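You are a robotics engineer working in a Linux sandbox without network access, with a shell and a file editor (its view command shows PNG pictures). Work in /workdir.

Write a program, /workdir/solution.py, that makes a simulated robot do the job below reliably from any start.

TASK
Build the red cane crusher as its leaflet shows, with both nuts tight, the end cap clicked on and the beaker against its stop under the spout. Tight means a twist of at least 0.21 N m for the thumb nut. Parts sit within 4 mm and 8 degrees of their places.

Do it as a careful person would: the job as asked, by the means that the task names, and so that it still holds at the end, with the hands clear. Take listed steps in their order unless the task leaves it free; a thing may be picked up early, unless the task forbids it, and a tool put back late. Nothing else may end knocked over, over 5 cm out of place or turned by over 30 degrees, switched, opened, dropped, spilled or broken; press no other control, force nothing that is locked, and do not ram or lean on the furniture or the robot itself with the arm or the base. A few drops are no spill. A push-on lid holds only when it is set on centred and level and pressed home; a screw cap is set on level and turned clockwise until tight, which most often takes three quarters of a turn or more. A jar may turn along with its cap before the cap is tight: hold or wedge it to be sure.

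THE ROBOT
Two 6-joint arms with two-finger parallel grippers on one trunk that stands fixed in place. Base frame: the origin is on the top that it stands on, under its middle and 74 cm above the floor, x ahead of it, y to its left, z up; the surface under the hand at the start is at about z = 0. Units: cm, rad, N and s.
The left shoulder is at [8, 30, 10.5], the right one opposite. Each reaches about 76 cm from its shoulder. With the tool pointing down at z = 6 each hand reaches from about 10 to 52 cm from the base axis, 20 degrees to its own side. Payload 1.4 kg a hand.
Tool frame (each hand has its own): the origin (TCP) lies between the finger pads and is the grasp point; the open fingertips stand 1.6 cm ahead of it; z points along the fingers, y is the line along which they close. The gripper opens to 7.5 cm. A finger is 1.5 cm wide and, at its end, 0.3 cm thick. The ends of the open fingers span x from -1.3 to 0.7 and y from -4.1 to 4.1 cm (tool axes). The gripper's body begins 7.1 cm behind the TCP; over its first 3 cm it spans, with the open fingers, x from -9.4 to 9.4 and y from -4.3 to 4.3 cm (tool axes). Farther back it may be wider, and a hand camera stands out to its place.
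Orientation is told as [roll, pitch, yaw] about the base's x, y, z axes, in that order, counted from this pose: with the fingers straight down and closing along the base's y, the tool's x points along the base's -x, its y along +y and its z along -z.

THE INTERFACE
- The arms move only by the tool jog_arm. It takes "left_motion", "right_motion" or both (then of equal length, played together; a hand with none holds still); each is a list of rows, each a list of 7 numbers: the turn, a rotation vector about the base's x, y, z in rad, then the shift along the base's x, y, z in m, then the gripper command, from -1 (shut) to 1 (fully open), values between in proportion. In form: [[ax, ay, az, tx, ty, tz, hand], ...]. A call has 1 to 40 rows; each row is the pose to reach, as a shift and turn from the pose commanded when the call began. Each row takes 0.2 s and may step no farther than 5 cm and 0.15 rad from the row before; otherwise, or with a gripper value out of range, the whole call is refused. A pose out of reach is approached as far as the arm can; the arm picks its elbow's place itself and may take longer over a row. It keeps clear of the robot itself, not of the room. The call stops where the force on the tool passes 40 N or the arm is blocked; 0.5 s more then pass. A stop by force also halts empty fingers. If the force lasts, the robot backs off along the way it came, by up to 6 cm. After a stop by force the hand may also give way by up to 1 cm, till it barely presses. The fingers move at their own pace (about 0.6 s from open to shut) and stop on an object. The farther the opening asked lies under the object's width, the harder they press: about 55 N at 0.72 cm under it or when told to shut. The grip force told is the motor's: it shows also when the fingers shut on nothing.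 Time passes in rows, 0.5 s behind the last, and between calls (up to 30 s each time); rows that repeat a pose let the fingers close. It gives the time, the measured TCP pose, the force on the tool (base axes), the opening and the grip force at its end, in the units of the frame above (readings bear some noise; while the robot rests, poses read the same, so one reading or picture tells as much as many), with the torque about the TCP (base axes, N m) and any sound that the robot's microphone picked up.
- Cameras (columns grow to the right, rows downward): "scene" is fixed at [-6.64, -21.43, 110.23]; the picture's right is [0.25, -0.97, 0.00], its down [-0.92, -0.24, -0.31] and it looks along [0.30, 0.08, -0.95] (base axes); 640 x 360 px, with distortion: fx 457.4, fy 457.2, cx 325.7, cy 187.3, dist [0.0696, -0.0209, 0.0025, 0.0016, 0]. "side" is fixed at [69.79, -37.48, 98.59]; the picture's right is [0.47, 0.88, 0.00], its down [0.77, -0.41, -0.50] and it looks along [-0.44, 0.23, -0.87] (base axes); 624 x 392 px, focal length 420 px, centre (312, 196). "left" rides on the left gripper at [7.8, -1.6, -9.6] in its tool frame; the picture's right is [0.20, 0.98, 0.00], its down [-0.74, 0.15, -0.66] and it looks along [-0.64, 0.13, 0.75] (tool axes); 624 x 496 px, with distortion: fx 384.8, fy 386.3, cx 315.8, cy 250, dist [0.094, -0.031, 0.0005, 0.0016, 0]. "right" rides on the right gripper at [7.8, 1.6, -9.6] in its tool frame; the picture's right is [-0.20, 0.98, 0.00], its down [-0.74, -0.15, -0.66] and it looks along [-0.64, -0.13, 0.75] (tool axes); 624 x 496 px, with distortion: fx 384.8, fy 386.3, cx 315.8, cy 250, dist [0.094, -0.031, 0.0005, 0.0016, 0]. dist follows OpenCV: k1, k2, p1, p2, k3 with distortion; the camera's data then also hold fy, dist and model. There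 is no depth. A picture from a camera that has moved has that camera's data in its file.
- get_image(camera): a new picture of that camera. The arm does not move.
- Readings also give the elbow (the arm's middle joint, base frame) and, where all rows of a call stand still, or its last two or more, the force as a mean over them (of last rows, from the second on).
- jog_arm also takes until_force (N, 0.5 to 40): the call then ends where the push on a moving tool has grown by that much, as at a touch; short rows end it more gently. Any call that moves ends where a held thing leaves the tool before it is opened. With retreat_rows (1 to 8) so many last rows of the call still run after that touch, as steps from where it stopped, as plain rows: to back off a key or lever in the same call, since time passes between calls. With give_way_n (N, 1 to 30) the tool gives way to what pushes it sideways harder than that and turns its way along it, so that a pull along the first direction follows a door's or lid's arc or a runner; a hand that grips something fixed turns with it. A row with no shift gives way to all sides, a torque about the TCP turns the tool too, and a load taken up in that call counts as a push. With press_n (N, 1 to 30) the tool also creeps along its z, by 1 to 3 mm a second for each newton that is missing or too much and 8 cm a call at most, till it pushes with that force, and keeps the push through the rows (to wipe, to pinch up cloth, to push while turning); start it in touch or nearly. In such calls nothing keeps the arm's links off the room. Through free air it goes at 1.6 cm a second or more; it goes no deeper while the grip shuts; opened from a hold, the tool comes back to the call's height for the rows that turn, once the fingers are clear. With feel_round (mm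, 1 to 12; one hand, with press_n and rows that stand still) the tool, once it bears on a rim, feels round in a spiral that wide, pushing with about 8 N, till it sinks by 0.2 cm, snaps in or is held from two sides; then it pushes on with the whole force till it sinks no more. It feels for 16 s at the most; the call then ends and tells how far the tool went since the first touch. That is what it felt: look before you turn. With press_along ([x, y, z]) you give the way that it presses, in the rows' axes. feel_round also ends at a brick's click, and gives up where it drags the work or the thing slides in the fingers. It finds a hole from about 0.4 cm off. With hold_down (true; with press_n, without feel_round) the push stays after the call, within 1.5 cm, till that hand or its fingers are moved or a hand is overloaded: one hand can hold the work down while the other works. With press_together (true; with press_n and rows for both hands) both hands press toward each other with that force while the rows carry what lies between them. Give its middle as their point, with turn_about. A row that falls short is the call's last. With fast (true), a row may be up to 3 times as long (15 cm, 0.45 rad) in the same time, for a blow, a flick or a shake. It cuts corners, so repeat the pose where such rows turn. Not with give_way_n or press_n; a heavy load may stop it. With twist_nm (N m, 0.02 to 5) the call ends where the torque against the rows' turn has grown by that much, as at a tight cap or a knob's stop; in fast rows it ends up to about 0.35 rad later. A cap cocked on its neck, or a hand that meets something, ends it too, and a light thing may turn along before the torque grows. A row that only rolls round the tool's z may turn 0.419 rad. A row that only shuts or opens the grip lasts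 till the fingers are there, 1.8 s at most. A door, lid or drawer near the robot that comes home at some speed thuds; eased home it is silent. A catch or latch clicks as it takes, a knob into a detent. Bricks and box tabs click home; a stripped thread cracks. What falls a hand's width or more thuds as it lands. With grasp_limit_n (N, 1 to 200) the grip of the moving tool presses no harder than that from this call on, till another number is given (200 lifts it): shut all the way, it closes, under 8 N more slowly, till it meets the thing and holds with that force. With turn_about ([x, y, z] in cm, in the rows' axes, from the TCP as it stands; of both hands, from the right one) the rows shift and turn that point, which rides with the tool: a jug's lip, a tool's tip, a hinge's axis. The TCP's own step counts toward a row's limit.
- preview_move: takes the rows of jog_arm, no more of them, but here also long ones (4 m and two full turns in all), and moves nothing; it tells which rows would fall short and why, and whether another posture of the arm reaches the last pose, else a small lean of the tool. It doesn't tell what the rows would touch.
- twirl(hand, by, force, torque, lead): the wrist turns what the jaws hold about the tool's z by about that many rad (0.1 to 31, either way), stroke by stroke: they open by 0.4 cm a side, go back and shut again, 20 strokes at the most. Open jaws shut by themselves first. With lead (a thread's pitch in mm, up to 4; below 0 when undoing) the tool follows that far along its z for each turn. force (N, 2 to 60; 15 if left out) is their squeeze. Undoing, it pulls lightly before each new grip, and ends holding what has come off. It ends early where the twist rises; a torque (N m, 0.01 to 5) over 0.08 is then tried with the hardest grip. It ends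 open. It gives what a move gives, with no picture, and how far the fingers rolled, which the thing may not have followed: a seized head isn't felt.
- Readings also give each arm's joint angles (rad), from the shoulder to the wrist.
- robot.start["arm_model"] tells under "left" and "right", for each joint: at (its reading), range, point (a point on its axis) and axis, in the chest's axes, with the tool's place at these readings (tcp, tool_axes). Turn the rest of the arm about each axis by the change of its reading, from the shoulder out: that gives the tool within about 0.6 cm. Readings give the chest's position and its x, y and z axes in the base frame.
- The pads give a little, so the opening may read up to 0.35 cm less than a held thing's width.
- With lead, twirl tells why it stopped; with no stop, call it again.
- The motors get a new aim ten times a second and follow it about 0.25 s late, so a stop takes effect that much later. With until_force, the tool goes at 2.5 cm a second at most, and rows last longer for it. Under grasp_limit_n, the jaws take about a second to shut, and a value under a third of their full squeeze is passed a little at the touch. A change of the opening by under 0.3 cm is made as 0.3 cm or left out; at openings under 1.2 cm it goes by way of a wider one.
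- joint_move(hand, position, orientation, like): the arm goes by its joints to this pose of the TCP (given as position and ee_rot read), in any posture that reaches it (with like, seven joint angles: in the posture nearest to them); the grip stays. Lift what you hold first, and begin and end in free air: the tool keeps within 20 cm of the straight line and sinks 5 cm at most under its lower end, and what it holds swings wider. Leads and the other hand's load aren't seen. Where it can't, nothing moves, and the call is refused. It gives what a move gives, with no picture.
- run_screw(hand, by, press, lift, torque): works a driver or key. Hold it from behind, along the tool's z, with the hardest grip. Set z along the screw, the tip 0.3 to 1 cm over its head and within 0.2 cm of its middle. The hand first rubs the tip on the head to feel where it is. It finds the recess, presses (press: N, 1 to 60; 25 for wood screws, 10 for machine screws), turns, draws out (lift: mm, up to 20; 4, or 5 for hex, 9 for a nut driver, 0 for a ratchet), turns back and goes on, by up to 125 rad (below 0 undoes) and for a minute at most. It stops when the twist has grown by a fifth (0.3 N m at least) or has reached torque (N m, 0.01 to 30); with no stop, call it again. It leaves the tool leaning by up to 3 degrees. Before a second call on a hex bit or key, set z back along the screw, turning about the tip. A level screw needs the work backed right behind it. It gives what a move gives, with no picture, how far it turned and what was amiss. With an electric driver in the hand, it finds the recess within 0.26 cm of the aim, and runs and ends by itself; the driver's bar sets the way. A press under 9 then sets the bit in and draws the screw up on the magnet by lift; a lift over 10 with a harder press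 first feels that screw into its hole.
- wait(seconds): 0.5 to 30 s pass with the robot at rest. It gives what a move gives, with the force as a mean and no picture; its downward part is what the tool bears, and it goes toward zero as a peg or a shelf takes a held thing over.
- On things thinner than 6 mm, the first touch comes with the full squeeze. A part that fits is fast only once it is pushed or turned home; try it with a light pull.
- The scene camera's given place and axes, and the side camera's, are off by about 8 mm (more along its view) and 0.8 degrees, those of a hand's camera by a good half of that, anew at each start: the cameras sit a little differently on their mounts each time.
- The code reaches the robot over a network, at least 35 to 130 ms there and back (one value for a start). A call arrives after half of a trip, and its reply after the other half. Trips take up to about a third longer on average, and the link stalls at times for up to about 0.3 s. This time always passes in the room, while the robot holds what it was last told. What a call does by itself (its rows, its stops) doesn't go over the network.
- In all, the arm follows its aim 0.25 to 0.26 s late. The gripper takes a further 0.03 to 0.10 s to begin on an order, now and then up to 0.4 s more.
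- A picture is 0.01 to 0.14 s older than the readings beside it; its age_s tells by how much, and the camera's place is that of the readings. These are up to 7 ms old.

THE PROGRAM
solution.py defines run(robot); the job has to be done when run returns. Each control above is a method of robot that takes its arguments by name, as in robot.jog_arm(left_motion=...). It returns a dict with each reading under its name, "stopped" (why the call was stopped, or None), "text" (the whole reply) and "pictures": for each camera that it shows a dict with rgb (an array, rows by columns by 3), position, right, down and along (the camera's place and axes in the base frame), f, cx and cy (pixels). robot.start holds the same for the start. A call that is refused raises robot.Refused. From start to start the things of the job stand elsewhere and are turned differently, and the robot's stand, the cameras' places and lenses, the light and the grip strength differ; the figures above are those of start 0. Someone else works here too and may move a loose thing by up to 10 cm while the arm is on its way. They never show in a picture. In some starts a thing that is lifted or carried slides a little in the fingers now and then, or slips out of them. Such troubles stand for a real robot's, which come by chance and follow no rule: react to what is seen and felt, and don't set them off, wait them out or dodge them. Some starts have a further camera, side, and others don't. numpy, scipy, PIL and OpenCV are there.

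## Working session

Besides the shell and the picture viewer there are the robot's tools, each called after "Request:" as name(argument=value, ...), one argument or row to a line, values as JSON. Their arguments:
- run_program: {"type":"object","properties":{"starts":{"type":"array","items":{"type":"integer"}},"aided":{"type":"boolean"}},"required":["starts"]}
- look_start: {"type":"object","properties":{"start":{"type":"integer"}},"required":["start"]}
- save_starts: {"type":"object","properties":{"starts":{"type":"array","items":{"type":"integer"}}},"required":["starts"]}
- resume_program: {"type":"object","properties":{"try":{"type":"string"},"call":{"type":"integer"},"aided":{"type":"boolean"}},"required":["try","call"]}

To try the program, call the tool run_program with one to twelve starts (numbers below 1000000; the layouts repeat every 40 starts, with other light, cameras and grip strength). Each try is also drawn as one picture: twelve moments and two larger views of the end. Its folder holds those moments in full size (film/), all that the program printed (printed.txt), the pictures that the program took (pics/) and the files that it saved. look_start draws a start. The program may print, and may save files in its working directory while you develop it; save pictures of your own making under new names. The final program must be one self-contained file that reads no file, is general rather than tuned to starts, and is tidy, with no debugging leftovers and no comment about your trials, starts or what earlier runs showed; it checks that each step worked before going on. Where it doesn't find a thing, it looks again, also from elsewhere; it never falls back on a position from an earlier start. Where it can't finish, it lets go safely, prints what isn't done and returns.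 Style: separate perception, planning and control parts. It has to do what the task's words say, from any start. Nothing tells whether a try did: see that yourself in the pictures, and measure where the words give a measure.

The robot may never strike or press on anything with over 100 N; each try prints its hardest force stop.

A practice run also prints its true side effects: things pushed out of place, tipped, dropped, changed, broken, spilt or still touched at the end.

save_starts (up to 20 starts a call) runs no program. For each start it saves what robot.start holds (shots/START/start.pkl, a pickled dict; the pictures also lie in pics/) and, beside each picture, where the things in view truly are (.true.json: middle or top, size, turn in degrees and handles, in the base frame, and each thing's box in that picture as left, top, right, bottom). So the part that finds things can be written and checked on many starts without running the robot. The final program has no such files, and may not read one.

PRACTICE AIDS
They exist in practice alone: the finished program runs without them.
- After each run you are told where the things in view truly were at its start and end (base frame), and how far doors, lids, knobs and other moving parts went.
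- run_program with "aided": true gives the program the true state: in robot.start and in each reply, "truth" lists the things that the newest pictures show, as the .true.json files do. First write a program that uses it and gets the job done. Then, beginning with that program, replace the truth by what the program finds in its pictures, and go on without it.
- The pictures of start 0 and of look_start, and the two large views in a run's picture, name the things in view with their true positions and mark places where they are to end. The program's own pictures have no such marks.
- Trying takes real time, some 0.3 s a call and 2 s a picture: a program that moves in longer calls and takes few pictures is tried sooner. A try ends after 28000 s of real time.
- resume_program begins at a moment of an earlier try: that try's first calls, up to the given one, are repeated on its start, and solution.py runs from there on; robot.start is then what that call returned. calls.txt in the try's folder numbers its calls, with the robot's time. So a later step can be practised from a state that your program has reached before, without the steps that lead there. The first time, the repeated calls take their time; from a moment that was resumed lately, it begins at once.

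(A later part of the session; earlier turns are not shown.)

```bash
cd /workdir; cat src/k_work.py
```

```text
class Worker(Scout):
    """Takes parts up and sets them down, guided by the hands' cameras. `tried` is the hand that last set about such a
    thing, with its posture."""
    tried = None

    def sighted(self, part, picture, span, lying):
        """Corrects the pose of a part, lying or in the air, by a fresh picture. Tells whether that shows it."""
        fit, frame = find_nearby(part, picture, self.scene.screens([part]), span, lying)
        moved = carry(frame.at, part.kind.shape.middle) - part.middle()
        log("sighted", part.kind.name, moved, fit)
        if fit > 0.45 or fit > 0.24 and norm(moved) < 0.4:
            part.frame = frame
        return part.frame is frame

    def take(self, leg, alone=True):
        """Shuts a hand on a part in a leg's hold. Unless it is `alone`, the other arm has to stay where it is."""
        part, hand, drive = leg.part, leg.hand, self.drive
        grasp = part.frame.world() @ leg.hold
        self.tried = hand, self.arms[hand].joints_for(grasp)
        opening, back = self.approach(hand, part, leg.grip, grasp)
        self.go(hand, self.arms[hand].joints_for(shifted(grasp, back)), opening, alone)
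        for share, span in ((0.3, 1.0), (0.0, 0.3)):
            before = part.frame.world()
            if not (self.sighted(part, drive.picture(hand), span, alone) or part.seat or not alone):
                raise Missed(f"the {part.kind.name} is not where it was")
            grasp = follows(part.kind, before, part.frame.world(), leg.grip.point) @ grasp
            drive.reach(hand, shifted(grasp, share * back))
        log("at grasp", step_between(drive.tool(hand), grasp)[3:])
        self.close_on(hand, part, leg.grip)

    def pick(self, leg):
        shift = way_off(self.scene, leg.part)
        try:
            self.take(leg)
        except Missed:
            self.withdraw(leg.hand)
            self.forget(leg.part)
            raise
        self.drive.load[leg.hand] = leg.part.kind.mass
        self.drive.reach(leg.hand, shifted(self.drive.tool(leg.hand), shift))

    def hand_over(self, leg):
        """Passes a held part to the other hand, which takes it in a leg's hold."""
        drive, part, taker, giver = self.drive, leg.part, leg.hand, OTHER[leg.hand]
        self.check_hold(giver)
        holds = {giver: inverse(self.in_tool(giver)), taker: leg.hold}
        spaces = {hand: Space(self.arms[hand], self.riding(hand), self.scene.solids()) for hand in HANDS}
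        self.go(giver, self.arms[giver].joints_for(meeting_pose(spaces, holds, self.rng) @ holds[giver]))
        self.check_hold(giver)
        at, riding = drive.tool(giver) @ self.in_tool(giver), self.held.pop(giver).frame
        part.loosen(at)
        self.scene.parts.append(part)
        try:
            self.take(leg, False)
        except Trouble:
            with contextlib.suppress(Trouble):
                self.withdraw(taker)
            self.scene.parts.remove(part)
            part.frame, self.held[giver] = riding, part
            raise
        drive.load[taker] = part.kind.mass
        drive.relax(giver)
        drive.fingers(giver, FULL_OPENING)
        drive.reach(giver, drive.tool(giver) @ pose(-5 * Z))
        self.park(giver)

    def check_hold(self, hand, least=0.14):
        """Finds the held part's pose in the fingers; returns the picture that told it."""
        part = self.held[hand]
        if not self.holds(hand):
            raise Trouble(f"the {part.kind.name} has slipped from the fingers")
        picture = self.drive.picture(hand)
        if find_in_hand(part, picture, self.arms[hand].mount()) < least:
            raise Trouble(f"the {part.kind.name} has shifted in the fingers")
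        return picture

    def put(self, hand, rests):
        """Sets the held part down on the table, in the first of the rests that the hand can take it to."""
        drive, arm, kind = self.drive, self.arms[hand], self.held[hand].kind
        self.check_hold(hand, -1.0)
        turns = np.zeros(1) if kind.fold == 1 else np.arange(72) * np.pi / 36
        for let_go, lying in rests:
            with contextlib.suppress(Trouble):
                at = best_pose(arm, self.scene.solids(), self.in_tool(hand), drive.opening(hand) + 0.9,
                               let_go @ spin(turns), (0.1 * Z, 2.5 * Z))
                break
        else:
            raise Trouble(f"no place to set the {kind.name} down")
        tool = at @ inverse(self.in_tool(hand))
        self.tried = hand, arm.joints_for(tool)
        self.go(hand, arm.joints_for(shifted(tool, 2.5 * Z)))
        drive.reach(hand, shifted(tool, -0.25 * Z), 3.0)
        log("put", step_between(tool, drive.tool(hand))[3:])
        part = self.let_go(hand, 1.4)
        drive.play(hand, [drive.wish[hand]] * 4)
        part.frame.at = lying @ inverse(let_go) @ at if kind.fold == 1 else lying
        self.withdraw(hand)
        if not np.allclose(let_go, lying):
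            self.forget(part)

    def put_aside(self, hand):
        part = self.held[hand]
        self.put(hand, itertools.chain(rests_for(self.scene, part), topples_for(self.scene, part, self.rng)))


class Fitting:
    """Brings the part that a hand holds into its seat, while the other hand's camera watches."""

    def __init__(self, worker, hand, seat):
        self.worker, self.hand, self.seat = worker, hand, seat
        self.drive, self.scene, self.arm, self.part = worker.drive, worker.scene, worker.arms[hand], worker.held[hand]
        self.out = self.scene.base.frame.at[:3, :3] @ seat.out
        self.seated, self.watched = None, False

    def mesh_turn(self, at):
        """The least turn with which a gear in a pose meshes with the gear on the long shaft."""
        mate = next((part for part in self.scene.parts if part.kind is GEAR and part.seat
                     and part.seat.shaft is ROLL_SEATS[0]), None)
        if mate is None or self.seat.kind is not GEAR:
            return 0.0
        between = np.arctan2(*(at[:3, 3] - mate.middle())[1::-1])
        return wrap(2 * between - yaw_of(mate.frame.world()) - yaw_of(at) + np.pi / 12, np.pi / 6)

    def posture(self, distance):
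        return self.arm.joints_for(shifted(self.seated, distance * self.out))

    def arrive(self):
        """Takes the part to where it waits before the first gate, and the other camera to a view of it."""
        worker, hand, seat = self.worker, self.hand, self.seat
        worker.check_hold(hand)
        turns = np.zeros(1) if seat.kind.fold == 1 else np.arange(96) * np.pi / 48
        poses = self.scene.base.frame.at @ pose(seat.place) @ spin(turns)
        poses = poses @ spin(np.array([self.mesh_turn(at) for at in poses]))
        at = best_pose(self.arm, self.scene.solids(), worker.in_tool(hand), self.drive.opening(hand), poses,
                       way_in(self.scene, seat))
        self.seated = at @ inverse(worker.in_tool(hand))
        worker.tried = hand, self.posture(seat.gates[0])
        waiting = np.array([self.posture(seat.gates[0] + more) for more in (0.8, 1.1, 1.4, 1.7)])
        merits = worker.space(hand).clearance(waiting, 0.8) + 0.02 * np.arange(4) * (self.arm.room(waiting) > 0.04)
        worker.go(hand, waiting[merits.argmax()])
        self.watch(at)

    def watch(self, at):
        worker, hand, other, seat = self.worker, self.hand, OTHER[self.hand], self.seat
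        postures = [self.drive.joints(hand), self.posture(seat.gates[0] / 2), self.posture(seat.drop)]
        middles, radii = (np.concatenate(each) for each in zip(*[worker.balls(hand, q) for q in postures]))
        space = Space(worker.arms[other], hand_balls(other, FULL_OPENING), self.scene.solids(), (middles, radii))
        places = [(x, 0, 0) for x, _ in STUDS] if seat.kind is PLATE else heading(np.arange(4) * np.pi / 2) * 0.7
        points = np.concatenate([carry(at, places) + (gate + more) * self.out
                                 for gate, more in ((seat.gates[0], 0.8), (seat.gates[0], 0.0), (seat.gates[-1], 0.0))])
        eye = carry(self.drive.tool(hand), self.arm.mount()[:3, 3])
        for q in side_views(space, self.drive.lenses[other], self.drive.balls(hand), points, eye, self.scene.screens(),
                            self.drive.joints(other), worker.rng):
            with contextlib.suppress(Trouble):
                if travel_between(q, self.drive.joints(other)) > 0.02:
                    worker.go(other, q, FULL_OPENING, tidy=False)
                self.watched = True
                return
        worker.make_room(hand, postures)

    def measure(self, gate):
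        """Finds in fresh pictures the tool's pose, as the arm's model has it, in which the part is seated."""
        part, seat, base = self.part, self.seat, self.scene.base
        pictures = [self.worker.check_hold(self.hand)]
        if self.watched:
            pictures.append(self.drive.picture(OTHER[self.hand]))
        modelled = pictures[0].frame.at
        if find_crusher(self.scene, pictures, part)[base][0] < 0.3:
            raise Trouble("the crusher is not where it was")
        into_model = modelled @ inverse(pictures[0].frame.at)
        goal = base.frame.at @ pose(seat.place)
        if seat.shaft and gate == seat.gates[0]:
            top = seat.place[2] + gate - seat.shaft.place[2]
            goal = shifted(goal, (carry(self.scene.fitted(seat.shaft).frame.world(), top * Z) - goal[:3, 3]) * [1, 1, 0])
        at = inverse(goal) @ part.frame.world()
        log("off", at[:3, 3], "tilt", at[:2, 2] / DEG, "yaw", yaw_of(at) / DEG)
        move = follows(part.kind, part.frame.world(), goal, (0, 0, 0))
        move = turn_about(goal[:3, 3], rot_about(Z, self.mesh_turn(move @ part.frame.world()))) @ move
        self.seated = into_model @ move @ inverse(into_model) @ self.drive.tool(self.hand)

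    def offset(self):
        """How far the part has still to go along its way, and its shift across the way."""
        origin = self.worker.in_tool(self.hand)[:3, 3]
        offset = carry(self.drive.tool(self.hand), origin) - carry(self.seated, origin)
        return offset @ self.out, offset - (offset @ self.out) * self.out

    def slide(self, distance):
        """Moves the part on to a distance from its seat, a short way at a time, till something stops it."""
        while True:
            aim = max(distance, self.offset()[0] - 1.8)
            self.drive.reach(self.hand, shifted(self.seated, aim * self.out), 3.5)
            log("slide", aim, *self.offset(), self.drive.readings[self.hand + "_ft_force"])
            if aim == distance or self.offset()[0] > aim + 1.0:
                return

    def enter(self, gate):
        """Gets the part past one of its seat's gates."""
        drive, hand, seat, trim = self.drive, self.hand, self.seat, np.zeros(3)
        first = gate == seat.gates[0]
        if not first:
            self.slide(gate + 0.5)
        for attempt in range(12):
            if attempt % 2 == 0 and (first or attempt or seat.kind in (GEAR, PLATE)):
                self.measure(gate)
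            top = next((h for h in (1.2, 0.9, 0.6) if self.arm.room(self.posture(gate + h)) > 0.02), 0.4)
            top, low = gate + min(top, 1.2 if first else 0.6), max(gate - 0.7, seat.drop - 0.2)
            up = drive.line(hand, shifted(self.seated, trim + top * self.out), step=0.7)
            down = drive.line(hand, shifted(self.seated, trim + low * self.out), self.arm.tool(up[-1]), 0.5)
            drive.play(hand, [*up, up[-1], *down])
            if gate - 0.35 <= self.offset()[0] < gate - 0.05:
                drive.reach(hand, shifted(self.seated, trim + (low - 0.35) * self.out), 2.5)
            left, aside = self.offset()
            log("peck", gate, left, aside, drive.readings[hand + "_ft_force"], drive.opening(hand))
            if left < gate - 0.35:
                return
            trim -= 0.5 * aside
        raise Trouble(f"the {seat.kind.name} does not go in")

    def insert(self):
        """Brings the part into its seat and lets it go. If it does not go in, it is drawn back."""
        worker, seat = self.worker, self.seat
        self.arrive()
        self.drive.sounds.clear()
        try:
            for gate in seat.gates:
                self.enter(gate)
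            self.slide(seat.drop - 0.25)
            if seat.kind is CAP:
                self.press()
        except Trouble as trouble:
            log("  in fitting:", trouble)
            if worker.holds(self.hand):
                self.drive.push[self.hand] = np.zeros(3)
                self.drive.reach(self.hand, shifted(self.seated, (seat.gates[0] + 0.8) * self.out), 3.5)
                raise
        worker.let_go(self.hand).sit(seat, self.scene.base)
        worker.withdraw(self.hand)

    def press(self):
        """Pushes the part home, harder and harder, till it snaps."""
        drive, hand = self.drive, self.hand
        for force in range(6, 52, 3):
            if {"snap", "click"} & {*drive.sounds}:
                return
            drive.push[hand] = -force * self.out
            drive.play(hand, [self.posture(0.0)] * 3)
            log("press", force, *self.offset(), drive.readings[hand + "_ft_force"], drive.sounds)
        raise Trouble(f"the {self.seat.kind.name} does not snap on")


class Screwing:
    """Turns a thumb nut down its stud, stroke by stroke, with a leaning hand."""
    OPEN, TWIST = 4.1, 0.42

    def __init__(self, worker, nut):
        self.worker, self.drive, self.scene, self.nut = worker, worker.drive, worker.scene, nut
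        self.at = self.scene.base.frame.at @ pose((*nut.seat.place[:2], PLATE_TOP + 0.2))
        solids = self.scene.solids([nut])
        plans = {hand: longest_stroke(Space(worker.arms[hand], hand_balls(hand, self.OPEN), solids), self.at)
                 for hand in HANDS}
        self.hand = min(plans, key=lambda hand: plans[hand][0])
        self.tools = plans[self.hand][1]
        if self.tools is None:
            raise Trouble("no hand can turn the thumb nut")
        self.arm = worker.arms[self.hand]
        log("stroke", self.hand, 7.5 * (len(self.tools) - 1), np.arccos(-self.tools[0][2, 2]) / DEG, plans[self.hand][0])

    def sight(self):
        """Finds the nut's height over the plate, and sets the stroke about the nut as the hand's camera sees it."""
        picture = self.drive.picture(self.hand)
        modelled, self.nut.frame.cov = picture.frame.at, doubt(np.array([0.5, 0.5, 1]) * DEG, (0.03, 0.03, 0.3))
        find_crusher(self.scene, [picture])
        at = modelled @ inverse(picture.frame.at) @ self.scene.base.frame.at
        shift = carry(at, (*self.nut.seat.place[:2], PLATE_TOP + 0.2)) - self.at[:3, 3]
        self.at, self.tools = shifted(self.at, shift), shifted(self.tools, shift)
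        log("nut", shift, self.nut.frame.at[2, 3] - PLATE_TOP)
        return self.nut.frame.at[2, 3] - PLATE_TOP

    def arrive(self):
        worker, grasp = self.worker, self.tools[len(self.tools) // 2]
        worker.tried = self.hand, self.arm.joints_for(grasp)
        worker.make_room(self.hand, self.arm.joints_for(self.tools))
        back = worker.approach(self.hand, self.nut, NUT.grips[0], grasp)[1]
        worker.go(self.hand, self.arm.joints_for(shifted(grasp, back)), self.OPEN)
        self.sight()
        self.drive.reach(self.hand, self.tools[len(self.tools) // 2])
        self.swing_back()

    def postures(self, step):
        """The stroke's postures, a step of turn apart."""
        turns = -np.arange(0, (len(self.tools) - 1) * np.pi / 24, step)
        return self.arm.joints_for(turn_about(self.at[:3, 3], rot_about(Z, turns)) @ self.tools[0])

    def swing_back(self):
        """Opens the fingers and takes them back to the stroke's start."""
        self.drive.relax(self.hand)
        self.drive.fingers(self.hand, self.OPEN)
        postures = self.postures(7.5 * DEG)
        self.drive.play(self.hand, postures[travel_between(postures, self.drive.joints(self.hand)).argmin()::-1])

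    def grip(self):
        self.drive.fingers(self.hand, 2.0)
        if not 2.4 < self.drive.opening(self.hand) < 3.2:
            self.drive.fingers(self.hand, self.OPEN)
            raise Trouble("the fingers did not get the thumb nut")

    def twist(self):
        return self.drive.readings[f"{self.hand}_moment"][2]

    def run_down(self):
        """Turns the nut till it bears on the plate. Returns the twist that the arm reads when the nut runs free."""
        free, height, turned = [0.05], self.sight(), 0.0
        for _ in range(90):
            self.grip()
            stopped = self.drive.play(self.hand, self.postures((6 if height > 0.25 else 3) * DEG), twist_nm=0.25)
            free += [self.twist()] * (not stopped)
            self.swing_back()
            turned += len(self.tools) * np.pi / 24
            if stopped or turned > 2.5 * np.pi:
                before, height, turned = height, self.sight(), 0.0
                if stopped and height < 0.1:
                    return np.median(free)
                if not stopped and height > max(before - 0.04, 0.3):
                    break
        if height > THREAD - 0.15:
            self.nut.loosen(self.nut.frame.world())
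        raise Trouble("the thumb nut does not run down its stud")

    def tighten(self):
        self.arrive()
        wanted = self.run_down() + self.TWIST
        for _ in range(4):
            self.grip()
            for posture in self.postures(2 * DEG):
                if self.drive.play(self.hand, [posture] * 2) or self.twist() > wanted:
                    break
            twist = self.twist()
            log("twist", twist, wanted)
            self.drive.relax(self.hand)
            self.drive.fingers(self.hand, self.OPEN)
            if twist > wanted:
                self.nut.frame.at, self.nut.frame.cov = pose((*self.nut.seat.place[:2], PLATE_TOP)), doubt(0.01, 0.03)
                return
            self.swing_back()
        raise Trouble("the thumb nut does not get tight")
```

```bash
cd /workdir; cat src/j_hands.py src/i_drive.py
```

```text
PARK = np.array([-1.1, -0.3, 1.25, 1.4, 1.57, 0.0])
FREE = 2.3


class Hands:
    """Moves the hands among the things on the table, and takes and lets go of parts."""

    def __init__(self, robot):
        self.drive, self.rng = Driver(robot), np.random.default_rng(0)
        self.arms, self.scene, self.held = self.drive.arms, Scene(), {}
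        self.unseen, self.floor = [block((43, 90), (-100, 100), (0, 27.5))], 19.0
        self.last_seen = None

    def holds(self, hand):
        """Whether there is something between the fingers."""
        drive = self.drive
        return drive.readings[f"{hand}_grip_force"] > 4 and drive.opening(hand) > drive.asked[hand] + 0.08

    def forget(self, part):
        """Takes a part off the scene, to be sought round where it was."""
        self.scene.parts.remove(part)
        self.last_seen = part.kind, part.middle()

    def in_tool(self, hand):
        """The held part's pose in the tool frame."""
        return self.arms[hand].mount() @ self.held[hand].frame.at

    def riding(self, hand, *openings):
        balls = [hand_balls(hand, opening) for opening in openings or [self.drive.opening(hand)]]
        if hand in self.held:
            own = self.held[hand].kind.balls
            balls.append(np.c_[carry(self.in_tool(hand), own[:, :3]), own[:, 3]])
        return np.concatenate(balls)

    def balls(self, hand, q=None):
        return self.arms[hand].balls(self.drive.joints(hand) if q is None else q, self.riding(hand))

    def space(self, hand, *openings, without=()):
        return Space(self.arms[hand], self.riding(hand, *openings), self.scene.solids(without) + self.unseen,
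                     self.balls(OTHER[hand]), self.floor)

    def park(self, hand):
        if travel_between(self.drive.joints(hand), PARK) > 0.1:
            self.go(hand, PARK, tidy=False)

    def make_room(self, hand, postures):
        """Parks the other arm if it stands near any of the postures."""
        near = Space(self.arms[hand], self.riding(hand), [], self.balls(OTHER[hand]), floor=-99)
        alone = Space(self.arms[hand], self.riding(hand), [], floor=-99)
        if np.any(near.clearance(postures, 3.0) < alone.clearance(postures, 3.0) - 0.01):
            self.park(OTHER[hand])

    def go(self, hand, goal, opening=None, tidy=True):
        """Takes an arm to a posture, clear of everything; the fingers change their opening in free air."""
        drive, start = self.drive, self.drive.joints(hand)
        if tidy:
            self.make_room(hand, start + (goal - start) * np.linspace(0.2, 1, 9)[:, None])
        openings = [drive.opening(hand)] + [opening] * (opening is not None)
        space, wide = self.space(hand), self.space(hand, *openings)
        unfound = {kind for kind in self.scene.missing() if kind.shape.size > 3}
        laden = hand in self.held and travel_between(start, goal) > 0.6 and unfound <= {self.held[hand].kind}
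        if not laden and wide.line_is_free(start, goal, np.clip(wide.clearance([start, goal]).min() - 0.05, 0.8, FREE)):
            drive.follow(hand, [start, goal], opening=opening)
            return
        out = space.way_out(start, 1.0, self.rng)
        out += wide.way_out(out[-1], FREE, self.rng)[1:]
        into = wide.way_out(goal, FREE, self.rng)[::-1]
        try:
            between = laden and wide.low_way(out[-1], into[0], self.rng) or wide.path(out[-1], into[0], self.rng)
        except Trouble:
            if not tidy:
                raise
            self.park(OTHER[hand])
            between = self.space(hand, *openings).path(out[-1], into[0], self.rng)
        drive.follow(hand, out, 7.0)
        drive.follow(hand, between, 14.0 if drive.load[hand] > 0.1 else 20.0, opening)
        drive.follow(hand, into, 7.0)

    def withdraw(self, hand, gap=1.5):
        self.drive.follow(hand, self.space(hand).way_out(self.drive.joints(hand), gap, self.rng), 7.0)

    def approach(self, hand, part, grip, grasp):
        """The opening, and the step back from a grasp, with which the fingers best get round a part."""
        arm, best = self.arms[hand], (-np.inf,)
        up = unit(Z - grasp[:3, 1] * grasp[2, 1])
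        backs = [rot_about(grasp[:3, 1], turn) @ unit(share * up - (1 - share) * grasp[:3, 2]) * length
                 for share, turn in ((0, 0), (0.5, 0), (1, 0), (0, 0.5), (0, -0.5)) for length in (5.0, 3.5, 2.5)]
        steps = np.array([0, 0.15, 0.3, 0.5, 0.75, 1])[:, None, None] * backs
        q = arm.joints_for(shifted(grasp, steps)).reshape(-1, 6)
        for more in (2.0, 1.3, 0.8, 0.5):
            opening = min(grip.width + more, FULL_OPENING)
            space = Space(arm, hand_balls(hand, opening), self.scene.solids())
            gaps = space.clearance(q, 1.5, SLOPE).reshape(6, -1)
            merits = 3 * np.minimum(gaps.min(0), 0.6) + np.minimum(gaps, 0.9).mean(0) + gaps[-1] + 0.1 * norm(backs)
            merits += 0.1 * more - 0.01 * np.arange(len(backs))
            if merits.max() > best[0]:
                best = merits.max(), gaps[:, merits.argmax()].min(), opening, backs[merits.argmax()]
        if best[1] < -GRAZE - 0.1:
            raise Trouble(f"no room for the fingers round the {part.kind.name}")
        return best[2:]

    def close_on(self, hand, part, grip):
        """Shuts the fingers on a part, which from then on rides with the hand's camera."""
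        drive, kind = self.drive, part.kind
        drive.fingers(hand, max(grip.width - grip.slack - (0.45 if kind is BEAKER else 1.0), 0))
        log("closed", kind.name, round(drive.opening(hand) - grip.width, 2), drive.readings[f"{hand}_grip_force"])
        if not -0.45 - grip.slack < drive.opening(hand) - grip.width < 0.2:
            drive.fingers(hand, min(max(grip.width, drive.opening(hand)) + 1.0, FULL_OPENING))
            raise Missed(f"the fingers did not get the {kind.name}")
        held = inverse(drive.tool(hand)) @ part.frame.world()
        point, axis = carry(held, grip.point), held[:3, 2]
        square = rot_onto(axis, axis if grip.slack else unit(axis * [1, 0, 1]))
        held = shifted(turn_about(point, square) @ held, -point[1] * Y)
        mount = self.arms[hand].mount()
        turn = np.kron(np.eye(2), mount[:3, :3])
        cov = doubt(np.array([0.7, 2, 0.7]) * DEG, (0.12, 0.05, 0.12))
        cov[:3, :3] += np.outer(axis, axis) * (4 * DEG) ** 2 * (kind.fold > 0)
        part.frame = Frame(inverse(mount) @ held, turn.T @ cov @ turn, Frame(drive.tool(hand) @ mount, None))
        self.scene.parts.remove(part)
        self.held[hand] = part

    def let_go(self, hand, more=0.7):
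        """Opens the fingers a little; the part stays where it is."""
        part, at = self.held[hand], self.drive.tool(hand) @ self.in_tool(hand)
        self.drive.relax(hand)
        self.drive.fingers(hand, min(self.drive.opening(hand) + 0.1 + more, FULL_OPENING))
        del self.held[hand]
        part.loosen(at)
        self.scene.parts.append(part)
        return part


# ======================================================================================================================
# Control: moving the arms
# ======================================================================================================================

class Driver:
    """Moves the arms, keeps their readings and takes their pictures. Postures are true joints unless called read."""
    STIFFNESS = np.array([250.0, 250.0, 250.0, 10.0, 10.0, 10.0])
    LAG = np.array([0.05, 0.1, 0.1, 0.28, 0.25, 0.3]) * DEG

    def __init__(self, robot):
        self.robot, self.readings = robot, dict(robot.start)
        self.lenses = {hand: robot.start["pictures"][hand] for hand in HANDS}
        self.arms, self.drawn = ({hand: Arm(hand) for hand in HANDS} for _ in range(2))
        self.aim = {hand: self.read(hand) for hand in HANDS}
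        self.lead = {hand: np.zeros(6) for hand in HANDS}
        self.push = {hand: np.zeros(3) for hand in HANDS}
        self.asked = dict.fromkeys(HANDS, FULL_OPENING)
        self.load = dict.fromkeys(HANDS, 0.0)
        self.wish = {hand: self.joints(hand) for hand in HANDS}
        self.sounds = []

    def read(self, hand):
        axes = Rotation.from_euler("xyz", self.readings[f"{hand}_ee_rot"]).as_matrix() @ TOOL_DOWN
        return self.drawn[hand].joints_for(pose(self.readings[f"{hand}_position"], axes))

    def joints(self, hand):
        return self.arms[hand].true_joints(self.read(hand), self.load[hand])

    def give(self, hand, q):
        """By how much the load and the push keep the joints from their aims."""
        arm = self.arms[hand]
        pushing = self.push[hand] @ arm.jacobian(q, arm.tool(q)[..., :3, 3])[..., 3:, :] / 100
        return (arm.torques(q, self.load[hand]) - arm.torques(q) - pushing) / self.STIFFNESS

    def relax(self, hand):
        """Aims the arm where it is, so that it neither bears nor presses on anything."""
        q = self.joints(hand)
        self.load[hand], self.push[hand] = 0.0, np.zeros(3)
        self.play(hand, [q] * 2)

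    def tool(self, hand):
        return self.arms[hand].tool(self.joints(hand))

    def opening(self, hand):
        return self.readings[f"{hand}_opening"]

    def balls(self, hand):
        return self.arms[hand].balls(self.joints(hand), hand_balls(hand, self.opening(hand)))

    def picture(self, hand):
        shot = self.robot.get_image(camera=hand)["pictures"][hand]
        frame = Frame(self.tool(hand) @ self.arms[hand].mount(), doubt(0.2 * DEG, 0.08))
        return Picture(shot, hand, self.read(hand), frame, [self.balls(each) for each in HANDS])

    def play(self, hand, postures, openings=None, **options):
        """Aims at one posture after the other, 0.2 s each. Returns why the arm stopped early, or None."""
        postures = np.array(postures)
        if np.isnan(postures).any():
            raise Trouble(f"the {hand} arm cannot reach there")
        aims = self.arms[hand].read_joints(postures, self.load[hand]) - self.give(hand, postures)
        for aim, step in zip(aims, np.diff(postures, axis=0, prepend=[self.wish[hand]])):
            self.lead[hand] = np.clip(self.lead[hand] + step, -self.LAG, self.LAG)
            aim[:] = np.clip(aim + self.lead[hand], JOINT_LOW - 0.012, JOINT_HIGH + 0.012)
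        self.wish[hand] = postures[-1]
        openings = np.broadcast_to(self.asked[hand] if openings is None else openings, len(aims))
        steps = step_between(*(self.drawn[hand].tool(q) for q in (np.r_[[self.aim[hand]], aims[:-1]], aims)))
        counts = np.ceil(np.maximum(norm(steps[:, :3]) / 0.135, norm(steps[:, 3:]) / 4.5) + 1e-9).astype(int)
        aims = np.concatenate([np.linspace(a, b, count + 1)[1:]
                               for a, b, count in zip([self.aim[hand], *aims], aims, counts)])
        openings = np.repeat(np.clip(openings, 0, FULL_OPENING), counts)
        for first in range(0, len(aims), 40):
            part = slice(first, first + 40)
            rows = step_between(self.drawn[hand].tool(self.aim[hand]), self.drawn[hand].tool(aims[part]))
            rows = np.c_[rows[:, :3], rows[:, 3:] / 100, 2 * openings[part] / FULL_OPENING - 1]
            try:
                reply = self.robot.jog_arm(**{f"{hand}_motion": rows.tolist()}, **options)
            except self.robot.Refused as refusal:
                raise Trouble(f"a move of the {hand} arm was refused ({refusal})") from refusal
            self.readings = {**self.readings, **reply}
            self.sounds += [reply["heard"]] if reply.get("heard") else []
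            self.aim[hand], self.asked[hand] = aims[part][-1], openings[part][-1]
            stopped = reply["stopped"] or next((key for key in reply if "as far as" in key or "short" in key), None)
            if stopped:
                self.aim[hand], self.wish[hand] = self.read(hand), self.joints(hand)
                return stopped
        return None

    def fingers(self, hand, opening):
        self.play(hand, [self.wish[hand]] * 3, opening)

    def follow(self, hand, way, speed=20.0, opening=None):
        """Goes along postures in free air at about `speed` cm a second, slowing down at each of them."""
        if len(way) < 2:
            return
        postures = []
        for a, b in zip(way, way[1:]):
            sweep = np.abs(b - a) @ [35, 30, 28, 20, 15, 10]
            count = int(np.ceil(0.62 * sweep / (0.2 * speed))) + 1
            share = np.linspace(0, 1, count + 1)[1:, None]
            postures += list(a + (b - a) * (0.4 * share + 0.6 * share ** 2 * (3 - 2 * share)))
        stopped = self.play(hand, postures + [way[-1]], opening)
        if stopped:
            raise Trouble(f"the {hand} arm stopped on its way ({stopped})")

    def line(self, hand, goal, start=None, step=0.5):
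        """The postures that take the tool straight to a pose."""
        arm = self.arms[hand]
        start = arm.tool(self.wish[hand]) if start is None else start
        whole = step_between(start, goal)
        count = int(max(norm(whole[3:]), 12 * norm(whole[:3])) / step) + 1
        q = arm.joints_for(nudged(start, whole * np.linspace(0, 1, count + 1)[1:, None]))
        if arm.room(q).min() < -0.01:
            raise Trouble(f"the {hand} arm cannot reach along its line")
        return q

    def reach(self, hand, goal, speed=5.0):
        """Takes the tool straight to a pose nearby."""
        stopped = self.play(hand, self.line(hand, goal, step=0.2 * speed))
        if stopped:
            raise Trouble(f"the {hand} arm stopped on its way ({stopped})")
```

```bash
cd /workdir; for i in $(seq 56); do pgrep -f dev/fake.py >/dev/null || break; sleep 10; done; ps aux | grep 'fake.py [0-9]' | awk '{print $NF}'; cat tmp/fk.out | cut -c1-200
```

```text
21
22
```

```bash
cd /workdir; for i in $(seq 56); do pgrep -f dev/fake.py >/dev/null || break; sleep 10; done; ps aux | grep 'fake.py [0-9]' | awk '{print $NF}'; cat tmp/fk.out | cut -c1-220
```

```text
0 legs 23 sim 784 cpu 85 carry 1251 high 557
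1 legs 19 sim 667 cpu 61 carry 1184 high 895 FAIL 17:no crank is to be found
2 legs 21 sim 768 cpu 66 carry 1147 high 618
3 legs 19 sim 691 cpu 67 carry 1239 high 729 FAIL 13:no thumb nut is to be found
4 legs 21 sim 725 cpu 69 carry 1242 high 602
5 legs 20 sim 698 cpu 44 carry 1185 high 881 FAIL 17:no crank is to be found
6 legs 23 sim 818 cpu 75 carry 1237 high 588
7 legs 20 sim 751 cpu 61 carry 1068 high 545
8 legs 20 sim 696 cpu 45 carry 1275 high 949 FAIL 17:no crank is to be found
9 legs 21 sim 782 cpu 63 carry 1195 high 571
10 legs 21 sim 665 cpu 49 carry 1255 high 917 8:['the hands find no place to meet', 'the hands find no place to meet'] FAIL 17:no crank is to be found
11 legs 19 sim 693 cpu 71 carry 1102 high 572 FAIL 11:no bush is to be found
12 legs 22 sim 825 cpu 82 carry 1362 high 853
13 legs 22 sim 762 cpu 66 carry 1209 high 604
14 legs 23 sim 832 cpu 83 carry 1315 high 647
15 legs 19 sim 688 cpu 53 carry 1146 high 874 FAIL 16:no gear is to be found FAIL 17:no crank is to be found FAIL 18:no end cap is to be found
16 legs 23 sim 842 cpu 98 carry 1338 high 691
17 legs 22 sim 829 cpu 72 carry 1281 high 669
18 legs 20 sim 729 cpu 58 carry 1225 high 687
19 legs 22 sim 755 cpu 87 carry 1300 high 693
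20 legs 21 sim 740 cpu 59 carry 1238 high 594
21 legs 23 sim 793 cpu 88 carry 1251 high 566
22 legs 24 sim 844 cpu 107 carry 1435 high 835
23 legs 22 sim 769 cpu 87 carry 1176 high 600
24 legs 23 sim 779 cpu 99 carry 1320 high 644
25 legs 22 sim 772 cpu 81 carry 1315 high 792
26 legs 21 sim 766 cpu 62 carry 1185 high 689
27 legs 20 sim 724 cpu 56 carry 1095 high 528
30 legs 20 sim 711 cpu 64 carry 1224 high 671 FAIL 13:no thumb nut is to be found
34 legs 20 sim 744 cpu 70 carry 1156 high 585 FAIL 13:no thumb nut is to be found
37 legs 22 sim 801 cpu 65 carry 1265 high 672
```

```bash
cd /workdir; cat tmp/e5.py; ./mk.sh tmp/e5.py; cp -r src bak/src_ctx11a; df -h /workdir | tail -1
```

```text
def run(robot): full(robot)
/dev/vda        252G  3.6G   78G   5% /
```

Request:
run_program(
  starts=[0,12,18,20,22,28,29,31],
  aided=true,
)

```text
start 0: the program ran to its end; ended at 6802 s after 2339 calls; force stops 0; side effects: none; picture: runs/027_start0/film.png
truly, at the start (base frame, cm): crusher base middle [24.2, -6.3, 9.3], turned 106.0 degrees; juice beaker middle [32.4, 13.6, 3.6], turned 36.0 degrees; brass bush middle [18.2, 31.8, 2.1], turned -159.0 degrees; brass bush middle [20.4, 13.2, 2.1], turned 0.0 degrees; brass bush middle [28.6, 20.8, 2.1], turned 161.0 degrees; brass bush middle [43.0, 29.2, 2.1], turned 139.0 degrees; brass bush middle [39.3, 41.9, 0.9], turned -7.0 degrees; brass bush middle [28.2, 29.3, 2.1], turned 69.0 degrees; long roll middle [35.3, 26.4, 8.4], turned 79.0 degrees; short roll middle [17.6, 18.6, 6.9], turned 91.0 degrees; short roll middle [47.6, 8.3, 2.1], turned -5.0 degrees; spacer sleeve middle [32.4, -43.8, 5.4], turned -97.0 degrees; spacer sleeve middle [31.7, -49.5, 5.4], turned -97.0 degrees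; top plate middle [40.5, -39.5, 2.6], turned -97.0 degrees; gear middle [27.7, -28.4, 2.2], turned -97.0 degrees; gear middle [26.7, -36.8, 2.2], turned -97.0 degrees
truly, at the end (base frame, cm): crusher base middle [24.2, -6.3, 9.3], turned 106.0 degrees; juice beaker middle [32.4, 13.6, 3.6], turned 36.0 degrees; brass bush middle [18.2, 31.8, 2.1], turned -159.0 degrees; brass bush middle [19.6, -7.6, 9.1], turned -37.0 degrees; brass bush middle [21.8, -3.7, 9.1], turned 50.0 degrees; brass bush middle [43.0, 29.2, 2.1], turned 139.0 degrees; brass bush middle [39.3, 41.9, 0.9], turned -7.0 degrees; brass bush middle [23.5, -9.7, 9.1], turned 51.0 degrees; long roll middle [15.9, 1.0, 10.1], turned 24.0 degrees; short roll middle [17.6, 18.6, 6.9], turned 91.0 degrees; short roll middle [47.6, 8.3, 2.1], turned -5.0 degrees; spacer sleeve middle [32.4, -43.8, 5.4], turned -97.0 degrees; spacer sleeve middle [31.7, -49.5, 5.4], turned -97.0 degrees; top plate middle [40.5, -39.5, 2.6], turned -97.0 degrees; gear middle [27.7, -28.4, 2.2], turned -97.0 degrees; gear middle [26.7, -36.8, 2.2], turned -97.0 degrees
3 no long roll is to be found | 16 troubles, 1043 pics, real 7810 cpu 1380 sim 6802

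start 12: the program ran to its end; ended at 3872 s after 1646 calls; force stops 0; side effects: crush beaker on the floor; picture: runs/027_start12/film.png
truly, at the start (base frame, cm): crusher base middle [22.5, 28.5, 9.3], turned -93.0 degrees; juice beaker middle [20.4, 45.7, 3.6], turned 35.0 degrees; brass bush middle [12.4, 64.2, 2.1], turned -65.0 degrees; brass bush middle [14.1, 47.1, 2.1], turned 6.0 degrees; brass bush middle [14.3, 54.4, 2.1], turned 130.0 degrees; brass bush middle [32.8, 69.9, 2.1], turned 25.0 degrees; brass bush middle [21.7, 76.5, 0.9], turned 70.0 degrees; brass bush middle [18.3, 62.1, 2.1], turned -123.0 degrees; long roll middle [42.4, 41.5, 2.1], turned 13.0 degrees; short roll middle [23.8, 61.5, 6.9], turned -11.0 degrees; short roll middle [28.4, 47.4, 6.9], turned -27.0 degrees; spacer sleeve middle [27.5, -11.0, 5.4], turned -96.0 degrees; spacer sleeve middle [26.9, -16.7, 5.4], turned -96.0 degrees; top plate middle [35.5, -6.6, 2.6], turned -96.0 degrees; gear middle [37.9, 8.0, 1.9], turned -94.0 degrees; gear middle [21.7, -4.1, 2.2], turned -96.0 degrees
truly, at the end (base frame, cm): crusher base middle [22.5, 28.5, 9.3], turned -93.0 degrees; juice beaker middle [44.5, -42.9, -71.6], turned 79.0 degrees; brass bush middle [27.5, 28.3, 16.9], turned 175.0 degrees; brass bush middle [27.4, 28.3, 9.1], turned -102.0 degrees; brass bush middle [24.0, 25.4, 9.1], turned 160.0 degrees; brass bush middle [24.0, 25.4, 16.9], turned -36.0 degrees; brass bush middle [24.3, 31.5, 16.9], turned 24.0 degrees; brass bush middle [24.3, 31.6, 9.1], turned 110.0 degrees; long roll middle [27.4, 28.3, 15.6], turned 61.0 degrees; short roll middle [24.2, 31.5, 14.1], turned -56.0 degrees; short roll middle [24.0, 25.4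, 14.1], turned -16.0 degrees; spacer sleeve middle [26.2, 36.6, 12.1], turned -22.0 degrees; spacer sleeve middle [25.3, 20.1, 12.1], turned -30.0 degrees; top plate middle [25.8, 28.4, 16.7], turned -93.0 degrees; gear middle [24.0, 25.4, 18.8], turned -138.0 degrees; gear middle [27.5, 28.3, 18.8], turned -8.0 degrees
19 no beaker is to be found | 19 troubles, 484 pics, real 6168 cpu 465 sim 3872

start 18: the program ran to its end; ended at 6455 s after 2344 calls; force stops 0; side effects: none; picture: runs/027_start18/film.png
truly, at the start (base frame, cm): crusher base middle [26.7, -15.6, 9.3], turned -25.0 degrees; juice beaker middle [28.4, 2.4, 3.6], turned 85.0 degrees; brass bush middle [34.2, 25.6, 2.1], turned 70.0 degrees; brass bush middle [19.2, 19.3, 2.1], turned 138.0 degrees; brass bush middle [17.9, 24.1, 2.1], turned 125.0 degrees; brass bush middle [34.9, 13.5, 2.1], turned -21.0 degrees; brass bush middle [44.5, -1.5, 1.1], turned 165.0 degrees; brass bush middle [21.1, 2.7, 2.1], turned -77.0 degrees; long roll middle [35.1, 6.5, 8.4], turned 9.0 degrees; short roll middle [54.1, 22.8, 2.4], turned -86.0 degrees; short roll middle [20.3, 11.3, 6.9], turned 78.0 degrees; spacer sleeve middle [31.7, -53.0, 5.4], turned -92.0 degrees; spacer sleeve middle [31.5, -58.8, 5.4], turned -92.0 degrees; top plate middle [39.3, -48.1, 2.6], turned -92.0 degrees; gear middle [39.3, -33.0, 1.9], turned -4.0 degrees; gear middle [25.6, -53.1, 2.2], turned -138.0 degrees
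truly, at the end (base frame, cm): crusher base middle [26.7, -15.6, 9.3], turned -25.0 degrees; juice beaker middle [28.4, 2.4, 3.6], turned 85.0 degrees; brass bush middle [34.2, 25.6, 2.1], turned 70.0 degrees; brass bush middle [24.5, -13.0, 9.1], turned 111.0 degrees; brass bush middle [17.9, 24.1, 2.1], turned 125.0 degrees; brass bush middle [44.5, -1.5, 1.1], turned 165.0 degrees; brass bush middle [28.6, -11.2, 9.1], turned -71.0 degrees; long roll middle [28.6, -11.3, 15.6], turned 0.0 degrees; short roll middle [54.1, 22.8, 2.4], turned -86.0 degrees; short roll middle [30.1, -15.5, 14.1], turned 26.0 degrees; spacer sleeve middle [31.7, -53.0, 5.4], turned -92.0 degrees; spacer sleeve middle [31.5, -58.8, 5.4], turned -92.0 degrees; top plate middle [39.3, -48.1, 2.6], turned -92.0 degrees; gear middle [39.3, -33.0, 1.9], turned -4.0 degrees; gear middle [25.6, -53.1, 2.2], turned -138.0 degrees; gear middle [18.5, -61.9, 2.1], turned -52.0 degrees
5 no short roll is to be found | 15 troubles, 1052 pics, real 7638 cpu 964 sim 6455

start 20: the program ran to its end; ended at 2032 s after 972 calls; force stops 0; side effects: none; picture: runs/027_start20/film.png
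truly, at the start (base frame, cm): crusher base middle [27.6, -2.9, 9.3], turned 88.0 degrees; juice beaker middle [32.5, 13.2, 3.3], turned 172.0 degrees; brass bush middle [43.4, 22.3, 2.1], turned 94.0 degrees; brass bush middle [25.7, 32.6, 2.1], turned 145.0 degrees; brass bush middle [35.1, 34.6, 2.1], turned -47.0 degrees; brass bush middle [40.3, 42.4, 2.1], turned 169.0 degrees; brass bush middle [20.3, 34.1, 2.1], turned 104.0 degrees; brass bush middle [17.1, 19.2, 2.1], turned -80.0 degrees; long roll middle [43.1, 13.8, 7.2], turned -114.0 degrees; short roll middle [31.7, 23.7, 6.9], turned 149.0 degrees; short roll middle [24.0, 18.2, 6.9], turned -96.0 degrees; spacer sleeve middle [33.4, -39.8, 5.4], turned -92.0 degrees; spacer sleeve middle [33.2, -45.6, 5.4], turned -92.0 degrees; top plate middle [41.1, -34.8, 2.6], turned -92.0 degrees; gear middle [28.3, -26.8, 2.2], turned -92.0 degrees; gear middle [27.1, -33.3, 2.2], turned -92.0 degrees
truly, at the end (base frame, cm): crusher base middle [27.6, -2.9, 9.3], turned 88.0 degrees; juice beaker middle [33.2, -3.1, 4.2], turned 151.0 degrees; brass bush middle [26.0, -6.0, 9.1], turned -57.0 degrees; brass bush middle [26.2, 0.2, 16.9], turned -51.0 degrees; brass bush middle [26.0, -6.0, 16.9], turned 95.0 degrees; brass bush middle [22.8, -2.7, 16.9], turned -41.0 degrees; brass bush middle [22.8, -2.8, 9.1], turned -45.0 degrees; long roll middle [22.8, -2.8, 15.6], turned -162.0 degrees; short roll middle [26.0, -6.0, 14.1], turned 118.0 degrees; short roll middle [26.2, 0.2, 14.1], turned -121.0 degrees; spacer sleeve middle [24.1, -10.9, 12.1], turned -59.0 degrees; spacer sleeve middle [24.7, 5.4, 12.1], turned -107.0 degrees; top plate middle [24.4, -2.7, 16.7], turned 88.0 degrees; gear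 middle [22.8, -2.7, 18.8], turned -101.0 degrees; gear middle [26.1, 0.2, 18.8], turned -103.0 degrees; gear middle [26.0, -6.0, 18.8], turned 55.0 degrees
20 done | 2 troubles, 262 pics, real 3951 cpu 236 sim 2032

start 22: the program ran to its end; ended at 6840 s after 2673 calls; force stops 0; side effects: none; picture: runs/027_start22/film.png
truly, at the start (base frame, cm): crusher base middle [25.9, 28.5, 9.3], turned 82.0 degrees; juice beaker middle [23.4, 50.6, 3.6], turned -3.0 degrees; brass bush middle [17.6, 48.3, 2.1], turned 168.0 degrees; brass bush middle [21.1, 59.0, 2.1], turned 21.0 degrees; brass bush middle [8.3, 64.2, 0.9], turned -157.0 degrees; brass bush middle [29.1, 53.9, 2.1], turned 179.0 degrees; brass bush middle [22.0, 66.1, 2.1], turned 27.0 degrees; brass bush middle [21.6, 73.0, 2.1], turned -50.0 degrees; long roll middle [34.7, 58.9, 8.6], turned -95.0 degrees; short roll middle [31.5, 66.5, 6.9], turned -38.0 degrees; short roll middle [15.6, 57.6, 6.9], turned 98.0 degrees; spacer sleeve middle [28.5, -7.7, 5.4], turned -90.0 degrees; spacer sleeve middle [28.5, -13.5, 5.4], turned -90.0 degrees; top plate middle [36.0, -2.5, 2.6], turned -90.0 degrees; gear middle [22.0, 7.0, 2.2], turned -90.0 degrees; gear middle [22.0, -1.5, 2.2], turned -90.0 degrees
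truly, at the end (base frame, cm): crusher base middle [25.9, 28.5, 9.3], turned 82.0 degrees; juice beaker middle [23.4, 50.6, 3.6], turned -3.0 degrees; brass bush middle [21.0, 29.1, 9.1], turned 173.0 degrees; brass bush middle [23.8, 25.6, 9.1], turned -50.0 degrees; brass bush middle [23.8, 25.7, 16.9], turned -78.0 degrees; brass bush middle [24.7, 31.8, 9.1], turned 71.0 degrees; brass bush middle [21.0, 29.2, 16.9], turned -26.0 degrees; brass bush middle [24.7, 31.8, 16.9], turned 157.0 degrees; long roll middle [21.0, 29.2, 15.6], turned -133.0 degrees; short roll middle [23.8, 25.7, 14.1], turned -130.0 degrees; short roll middle [24.7, 31.7, 14.1], turned 59.0 degrees; spacer sleeve middle [21.5, 20.8, 12.1], turned -23.0 degrees; spacer sleeve middle [23.9, 37.1, 12.1], turned 4.0 degrees; top plate middle [22.7, 29.0, 16.7], turned 82.0 degrees; gear middle [24.8, 31.7, 18.8], turned -77.0 degrees; gear middle [21.0, 29.2, 18.8], turned -113.0 degrees
16 no gear is to be found | 22 troubles, 1001 pics, real 9284 cpu 1323 sim 6840

start 28: the program ran to its end; ended at 2246 s after 1052 calls; force stops 0; side effects: none; picture: runs/027_start28/film.png
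truly, at the start (base frame, cm): crusher base middle [27.1, 2.4, 9.3], turned 83.0 degrees; juice beaker middle [26.7, 21.7, 3.6], turned -9.0 degrees; brass bush middle [17.1, 36.8, 2.1], turned -98.0 degrees; brass bush middle [17.6, 45.6, 2.1], turned 156.0 degrees; brass bush middle [27.3, 31.6, 2.1], turned -102.0 degrees; brass bush middle [29.3, 47.2, 2.1], turned -148.0 degrees; brass bush middle [35.1, 51.6, 0.9], turned -37.0 degrees; brass bush middle [16.3, 31.7, 2.1], turned 49.0 degrees; long roll middle [42.1, 45.8, 8.4], turned 103.0 degrees; short roll middle [30.2, 38.0, 6.9], turned -178.0 degrees; short roll middle [34.9, 20.3, 6.9], turned 107.0 degrees; spacer sleeve middle [32.0, -32.2, 5.4], turned -86.0 degrees; spacer sleeve middle [32.5, -38.0, 5.4], turned -86.0 degrees; top plate middle [39.1, -26.5, 2.6], turned -86.0 degrees; gear middle [24.9, -19.3, 2.2], turned 16.0 degrees; gear middle [25.1, -26.5, 2.2], turned -86.0 degrees
truly, at the end (base frame, cm): crusher base middle [27.1, 2.4, 9.3], turned 83.0 degrees; juice beaker middle [32.7, 1.7, 4.2], turned -53.0 degrees; brass bush middle [25.2, -0.5, 9.1], turned -110.0 degrees; brass bush middle [22.4, 3.1, 16.9], turned -34.0 degrees; brass bush middle [22.4, 3.1, 9.1], turned -130.0 degrees; brass bush middle [26.1, 5.6, 16.9], turned 59.0 degrees; brass bush middle [25.3, -0.6, 16.9], turned -22.0 degrees; brass bush middle [26.1, 5.6, 9.1], turned 171.0 degrees; long roll middle [22.4, 3.1, 15.6], turned 148.0 degrees; short roll middle [25.3, -0.6, 14.1], turned 126.0 degrees; short roll middle [26.1, 5.6, 14.1], turned 71.0 degrees; spacer sleeve middle [22.9, -5.3, 12.1], turned 10.0 degrees; spacer sleeve middle [25.1, 11.0, 12.1], turned -123.0 degrees; top plate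 middle [24.0, 2.8, 16.7], turned 83.0 degrees; gear middle [22.4, 3.1, 18.8], turned -14.0 degrees; gear middle [26.2, 5.6, 18.8], turned 4.0 degrees
20 done | 2 troubles, 263 pics, real 4286 cpu 243 sim 2246

start 29: the program ran to its end; ended at 2081 s after 995 calls; force stops 0; side effects: none; picture: runs/027_start29/film.png
truly, at the start (base frame, cm): crusher base middle [26.1, -8.0, 9.3], turned -30.0 degrees; juice beaker middle [24.0, 11.8, 3.6], turned 135.0 degrees; brass bush middle [32.4, 13.9, 2.1], turned -103.0 degrees; brass bush middle [45.9, 32.1, 1.1], turned 97.0 degrees; brass bush middle [17.1, 24.2, 2.1], turned -54.0 degrees; brass bush middle [44.2, 16.2, 2.1], turned -13.0 degrees; brass bush middle [36.3, 8.5, 0.9], turned -93.0 degrees; brass bush middle [28.3, 25.7, 2.1], turned -121.0 degrees; long roll middle [24.0, 34.0, 8.4], turned 141.0 degrees; short roll middle [36.3, 37.3, 6.9], turned 172.0 degrees; short roll middle [35.7, 28.1, 6.9], turned -22.0 degrees; spacer sleeve middle [33.6, -44.6, 5.4], turned -90.0 degrees; spacer sleeve middle [33.6, -50.4, 5.4], turned -90.0 degrees; top plate middle [41.1, -39.5, 2.6], turned -90.0 degrees; gear middle [23.5, -27.7, 2.2], turned 0.0 degrees; gear middle [27.1, -38.4, 2.2], turned -90.0 degrees
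truly, at the end (base frame, cm): crusher base middle [26.1, -8.0, 9.3], turned -30.0 degrees; juice beaker middle [23.3, -12.9, 4.2], turned -110.0 degrees; brass bush middle [29.5, -8.3, 9.1], turned -86.0 degrees; brass bush middle [24.3, -5.1, 16.9], turned 61.0 degrees; brass bush middle [28.7, -4.0, 16.9], turned -102.0 degrees; brass bush middle [24.2, -5.1, 9.1], turned -44.0 degrees; brass bush middle [28.5, -3.8, 9.1], turned -59.0 degrees; brass bush middle [29.6, -8.3, 16.9], turned -108.0 degrees; long roll middle [28.6, -3.9, 15.6], turned 47.0 degrees; short roll middle [24.3, -5.1, 14.1], turned 86.0 degrees; short roll middle [29.6, -8.3, 14.1], turned -88.0 degrees; spacer sleeve middle [20.7, -1.0, 12.1], turned 20.0 degrees; spacer sleeve middle [34.8, -9.4, 12.1], turned 35.0 degrees; top plate middle [27.7, -5.3, 16.7], turned -31.0 degrees; gear middle [28.7, -4.0, 18.8], turned 102.0 degrees; gear middle [29.6, -8.4, 18.8], turned -63.0 degrees
20 done | 1 troubles, 259 pics, real 3989 cpu 236 sim 2081

start 31: the program ran to its end; ended at 3692 s after 1532 calls; force stops 1, the hardest at 40 N; side effects: none; picture: runs/027_start31/film.png
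truly, at the start (base frame, cm): crusher base middle [23.0, -6.2, 9.3], turned 17.0 degrees; juice beaker middle [24.4, 13.0, 3.6], turned 177.0 degrees; brass bush middle [16.0, 29.3, 1.1], turned 95.0 degrees; brass bush middle [24.4, 35.3, 2.1], turned -58.0 degrees; brass bush middle [24.0, 28.3, 2.1], turned -165.0 degrees; brass bush middle [31.9, 11.3, 2.1], turned 152.0 degrees; brass bush middle [15.7, 14.5, 1.2], turned 91.0 degrees; brass bush middle [28.1, 19.0, 2.1], turned 26.0 degrees; long roll middle [16.2, 9.4, 7.2], turned 175.0 degrees; short roll middle [31.3, 26.7, 6.9], turned 49.0 degrees; short roll middle [35.1, 45.8, 2.1], turned -179.0 degrees; spacer sleeve middle [33.6, -43.1, 5.4], turned -93.0 degrees; spacer sleeve middle [33.3, -48.9, 5.4], turned -93.0 degrees; top plate middle [41.4, -38.3, 2.6], turned -93.0 degrees; gear middle [28.9, -24.1, 2.2], turned 7.0 degrees; gear middle [18.6, -48.2, 2.2], turned -109.0 degrees
truly, at the end (base frame, cm): crusher base middle [23.0, -6.2, 9.3], turned 17.0 degrees; juice beaker middle [24.7, -11.5, 4.2], turned -74.0 degrees; brass bush middle [19.6, -5.5, 16.9], turned 128.0 degrees; brass bush middle [21.8, -1.3, 16.9], turned -96.0 degrees; brass bush middle [19.6, -5.5, 9.1], turned 61.0 degrees; brass bush middle [21.6, -1.6, 9.1], turned 105.0 degrees; brass bush middle [25.7, -3.8, 16.9], turned -78.0 degrees; brass bush middle [25.6, -3.7, 9.1], turned -10.0 degrees; long roll middle [21.8, -1.4, 15.6], turned 145.0 degrees; short roll middle [25.6, -3.7, 14.1], turned 24.0 degrees; short roll middle [19.6, -5.5, 14.1], turned -123.0 degrees; spacer sleeve middle [14.3, -5.5, 12.1], turned -22.0 degrees; spacer sleeve middle [30.0, -0.7, 12.1], turned -5.0 degrees; top plate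 middle [22.2, -3.1, 16.7], turned 17.0 degrees; gear middle [21.8, -1.3, 18.8], turned 154.0 degrees; gear middle [25.7, -3.8, 18.8], turned -23.0 degrees
20 done | 20 troubles, 449 pics, real 6014 cpu 419 sim 3692
```

```bash
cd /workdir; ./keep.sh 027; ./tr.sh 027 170
```

```text
-- 027_start0
 1 missing ['bush', 'short roll']; 1 1: bush has shifted in fingers; 1 3: long roll is not to be seen in its seat; 14 3: no long roll is to be found;

-- 027_start12
 1 2: bush is not where it was; 1 4: left arm stopped on its way (stopped in row 7 (left hand): held thing left tool; commanded pose is now measured one); 1 12: thumb nut

-- 027_start18
 1 missing ['short roll']; 15 4: no short roll is to be found;

-- 027_start20
 1 8: top plate does not sit well; 1 13: thumb nut is not where it was;

-- 027_start22
 1 10: bush is not where it was; 1 11: fingers did not get bush; 4 13: thumb nut is not where it was; 1 14: gear is not where it was; 15 15: no gear is to be found;

-- 027_start28
 1 16: fingers did not get gear; 1 18: crank does not point as leaflet shows;

-- 027_start29
 1 12: left arm stopped on its way (left hand out of reach, approached as far as arm can);

-- 027_start31
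 1 9: bush does not go in; 3 11: right arm stopped on its way (right hand out of reach, approached as far as arm can); 1 11: fingers did not get bush; 1 13: left arm stop
```

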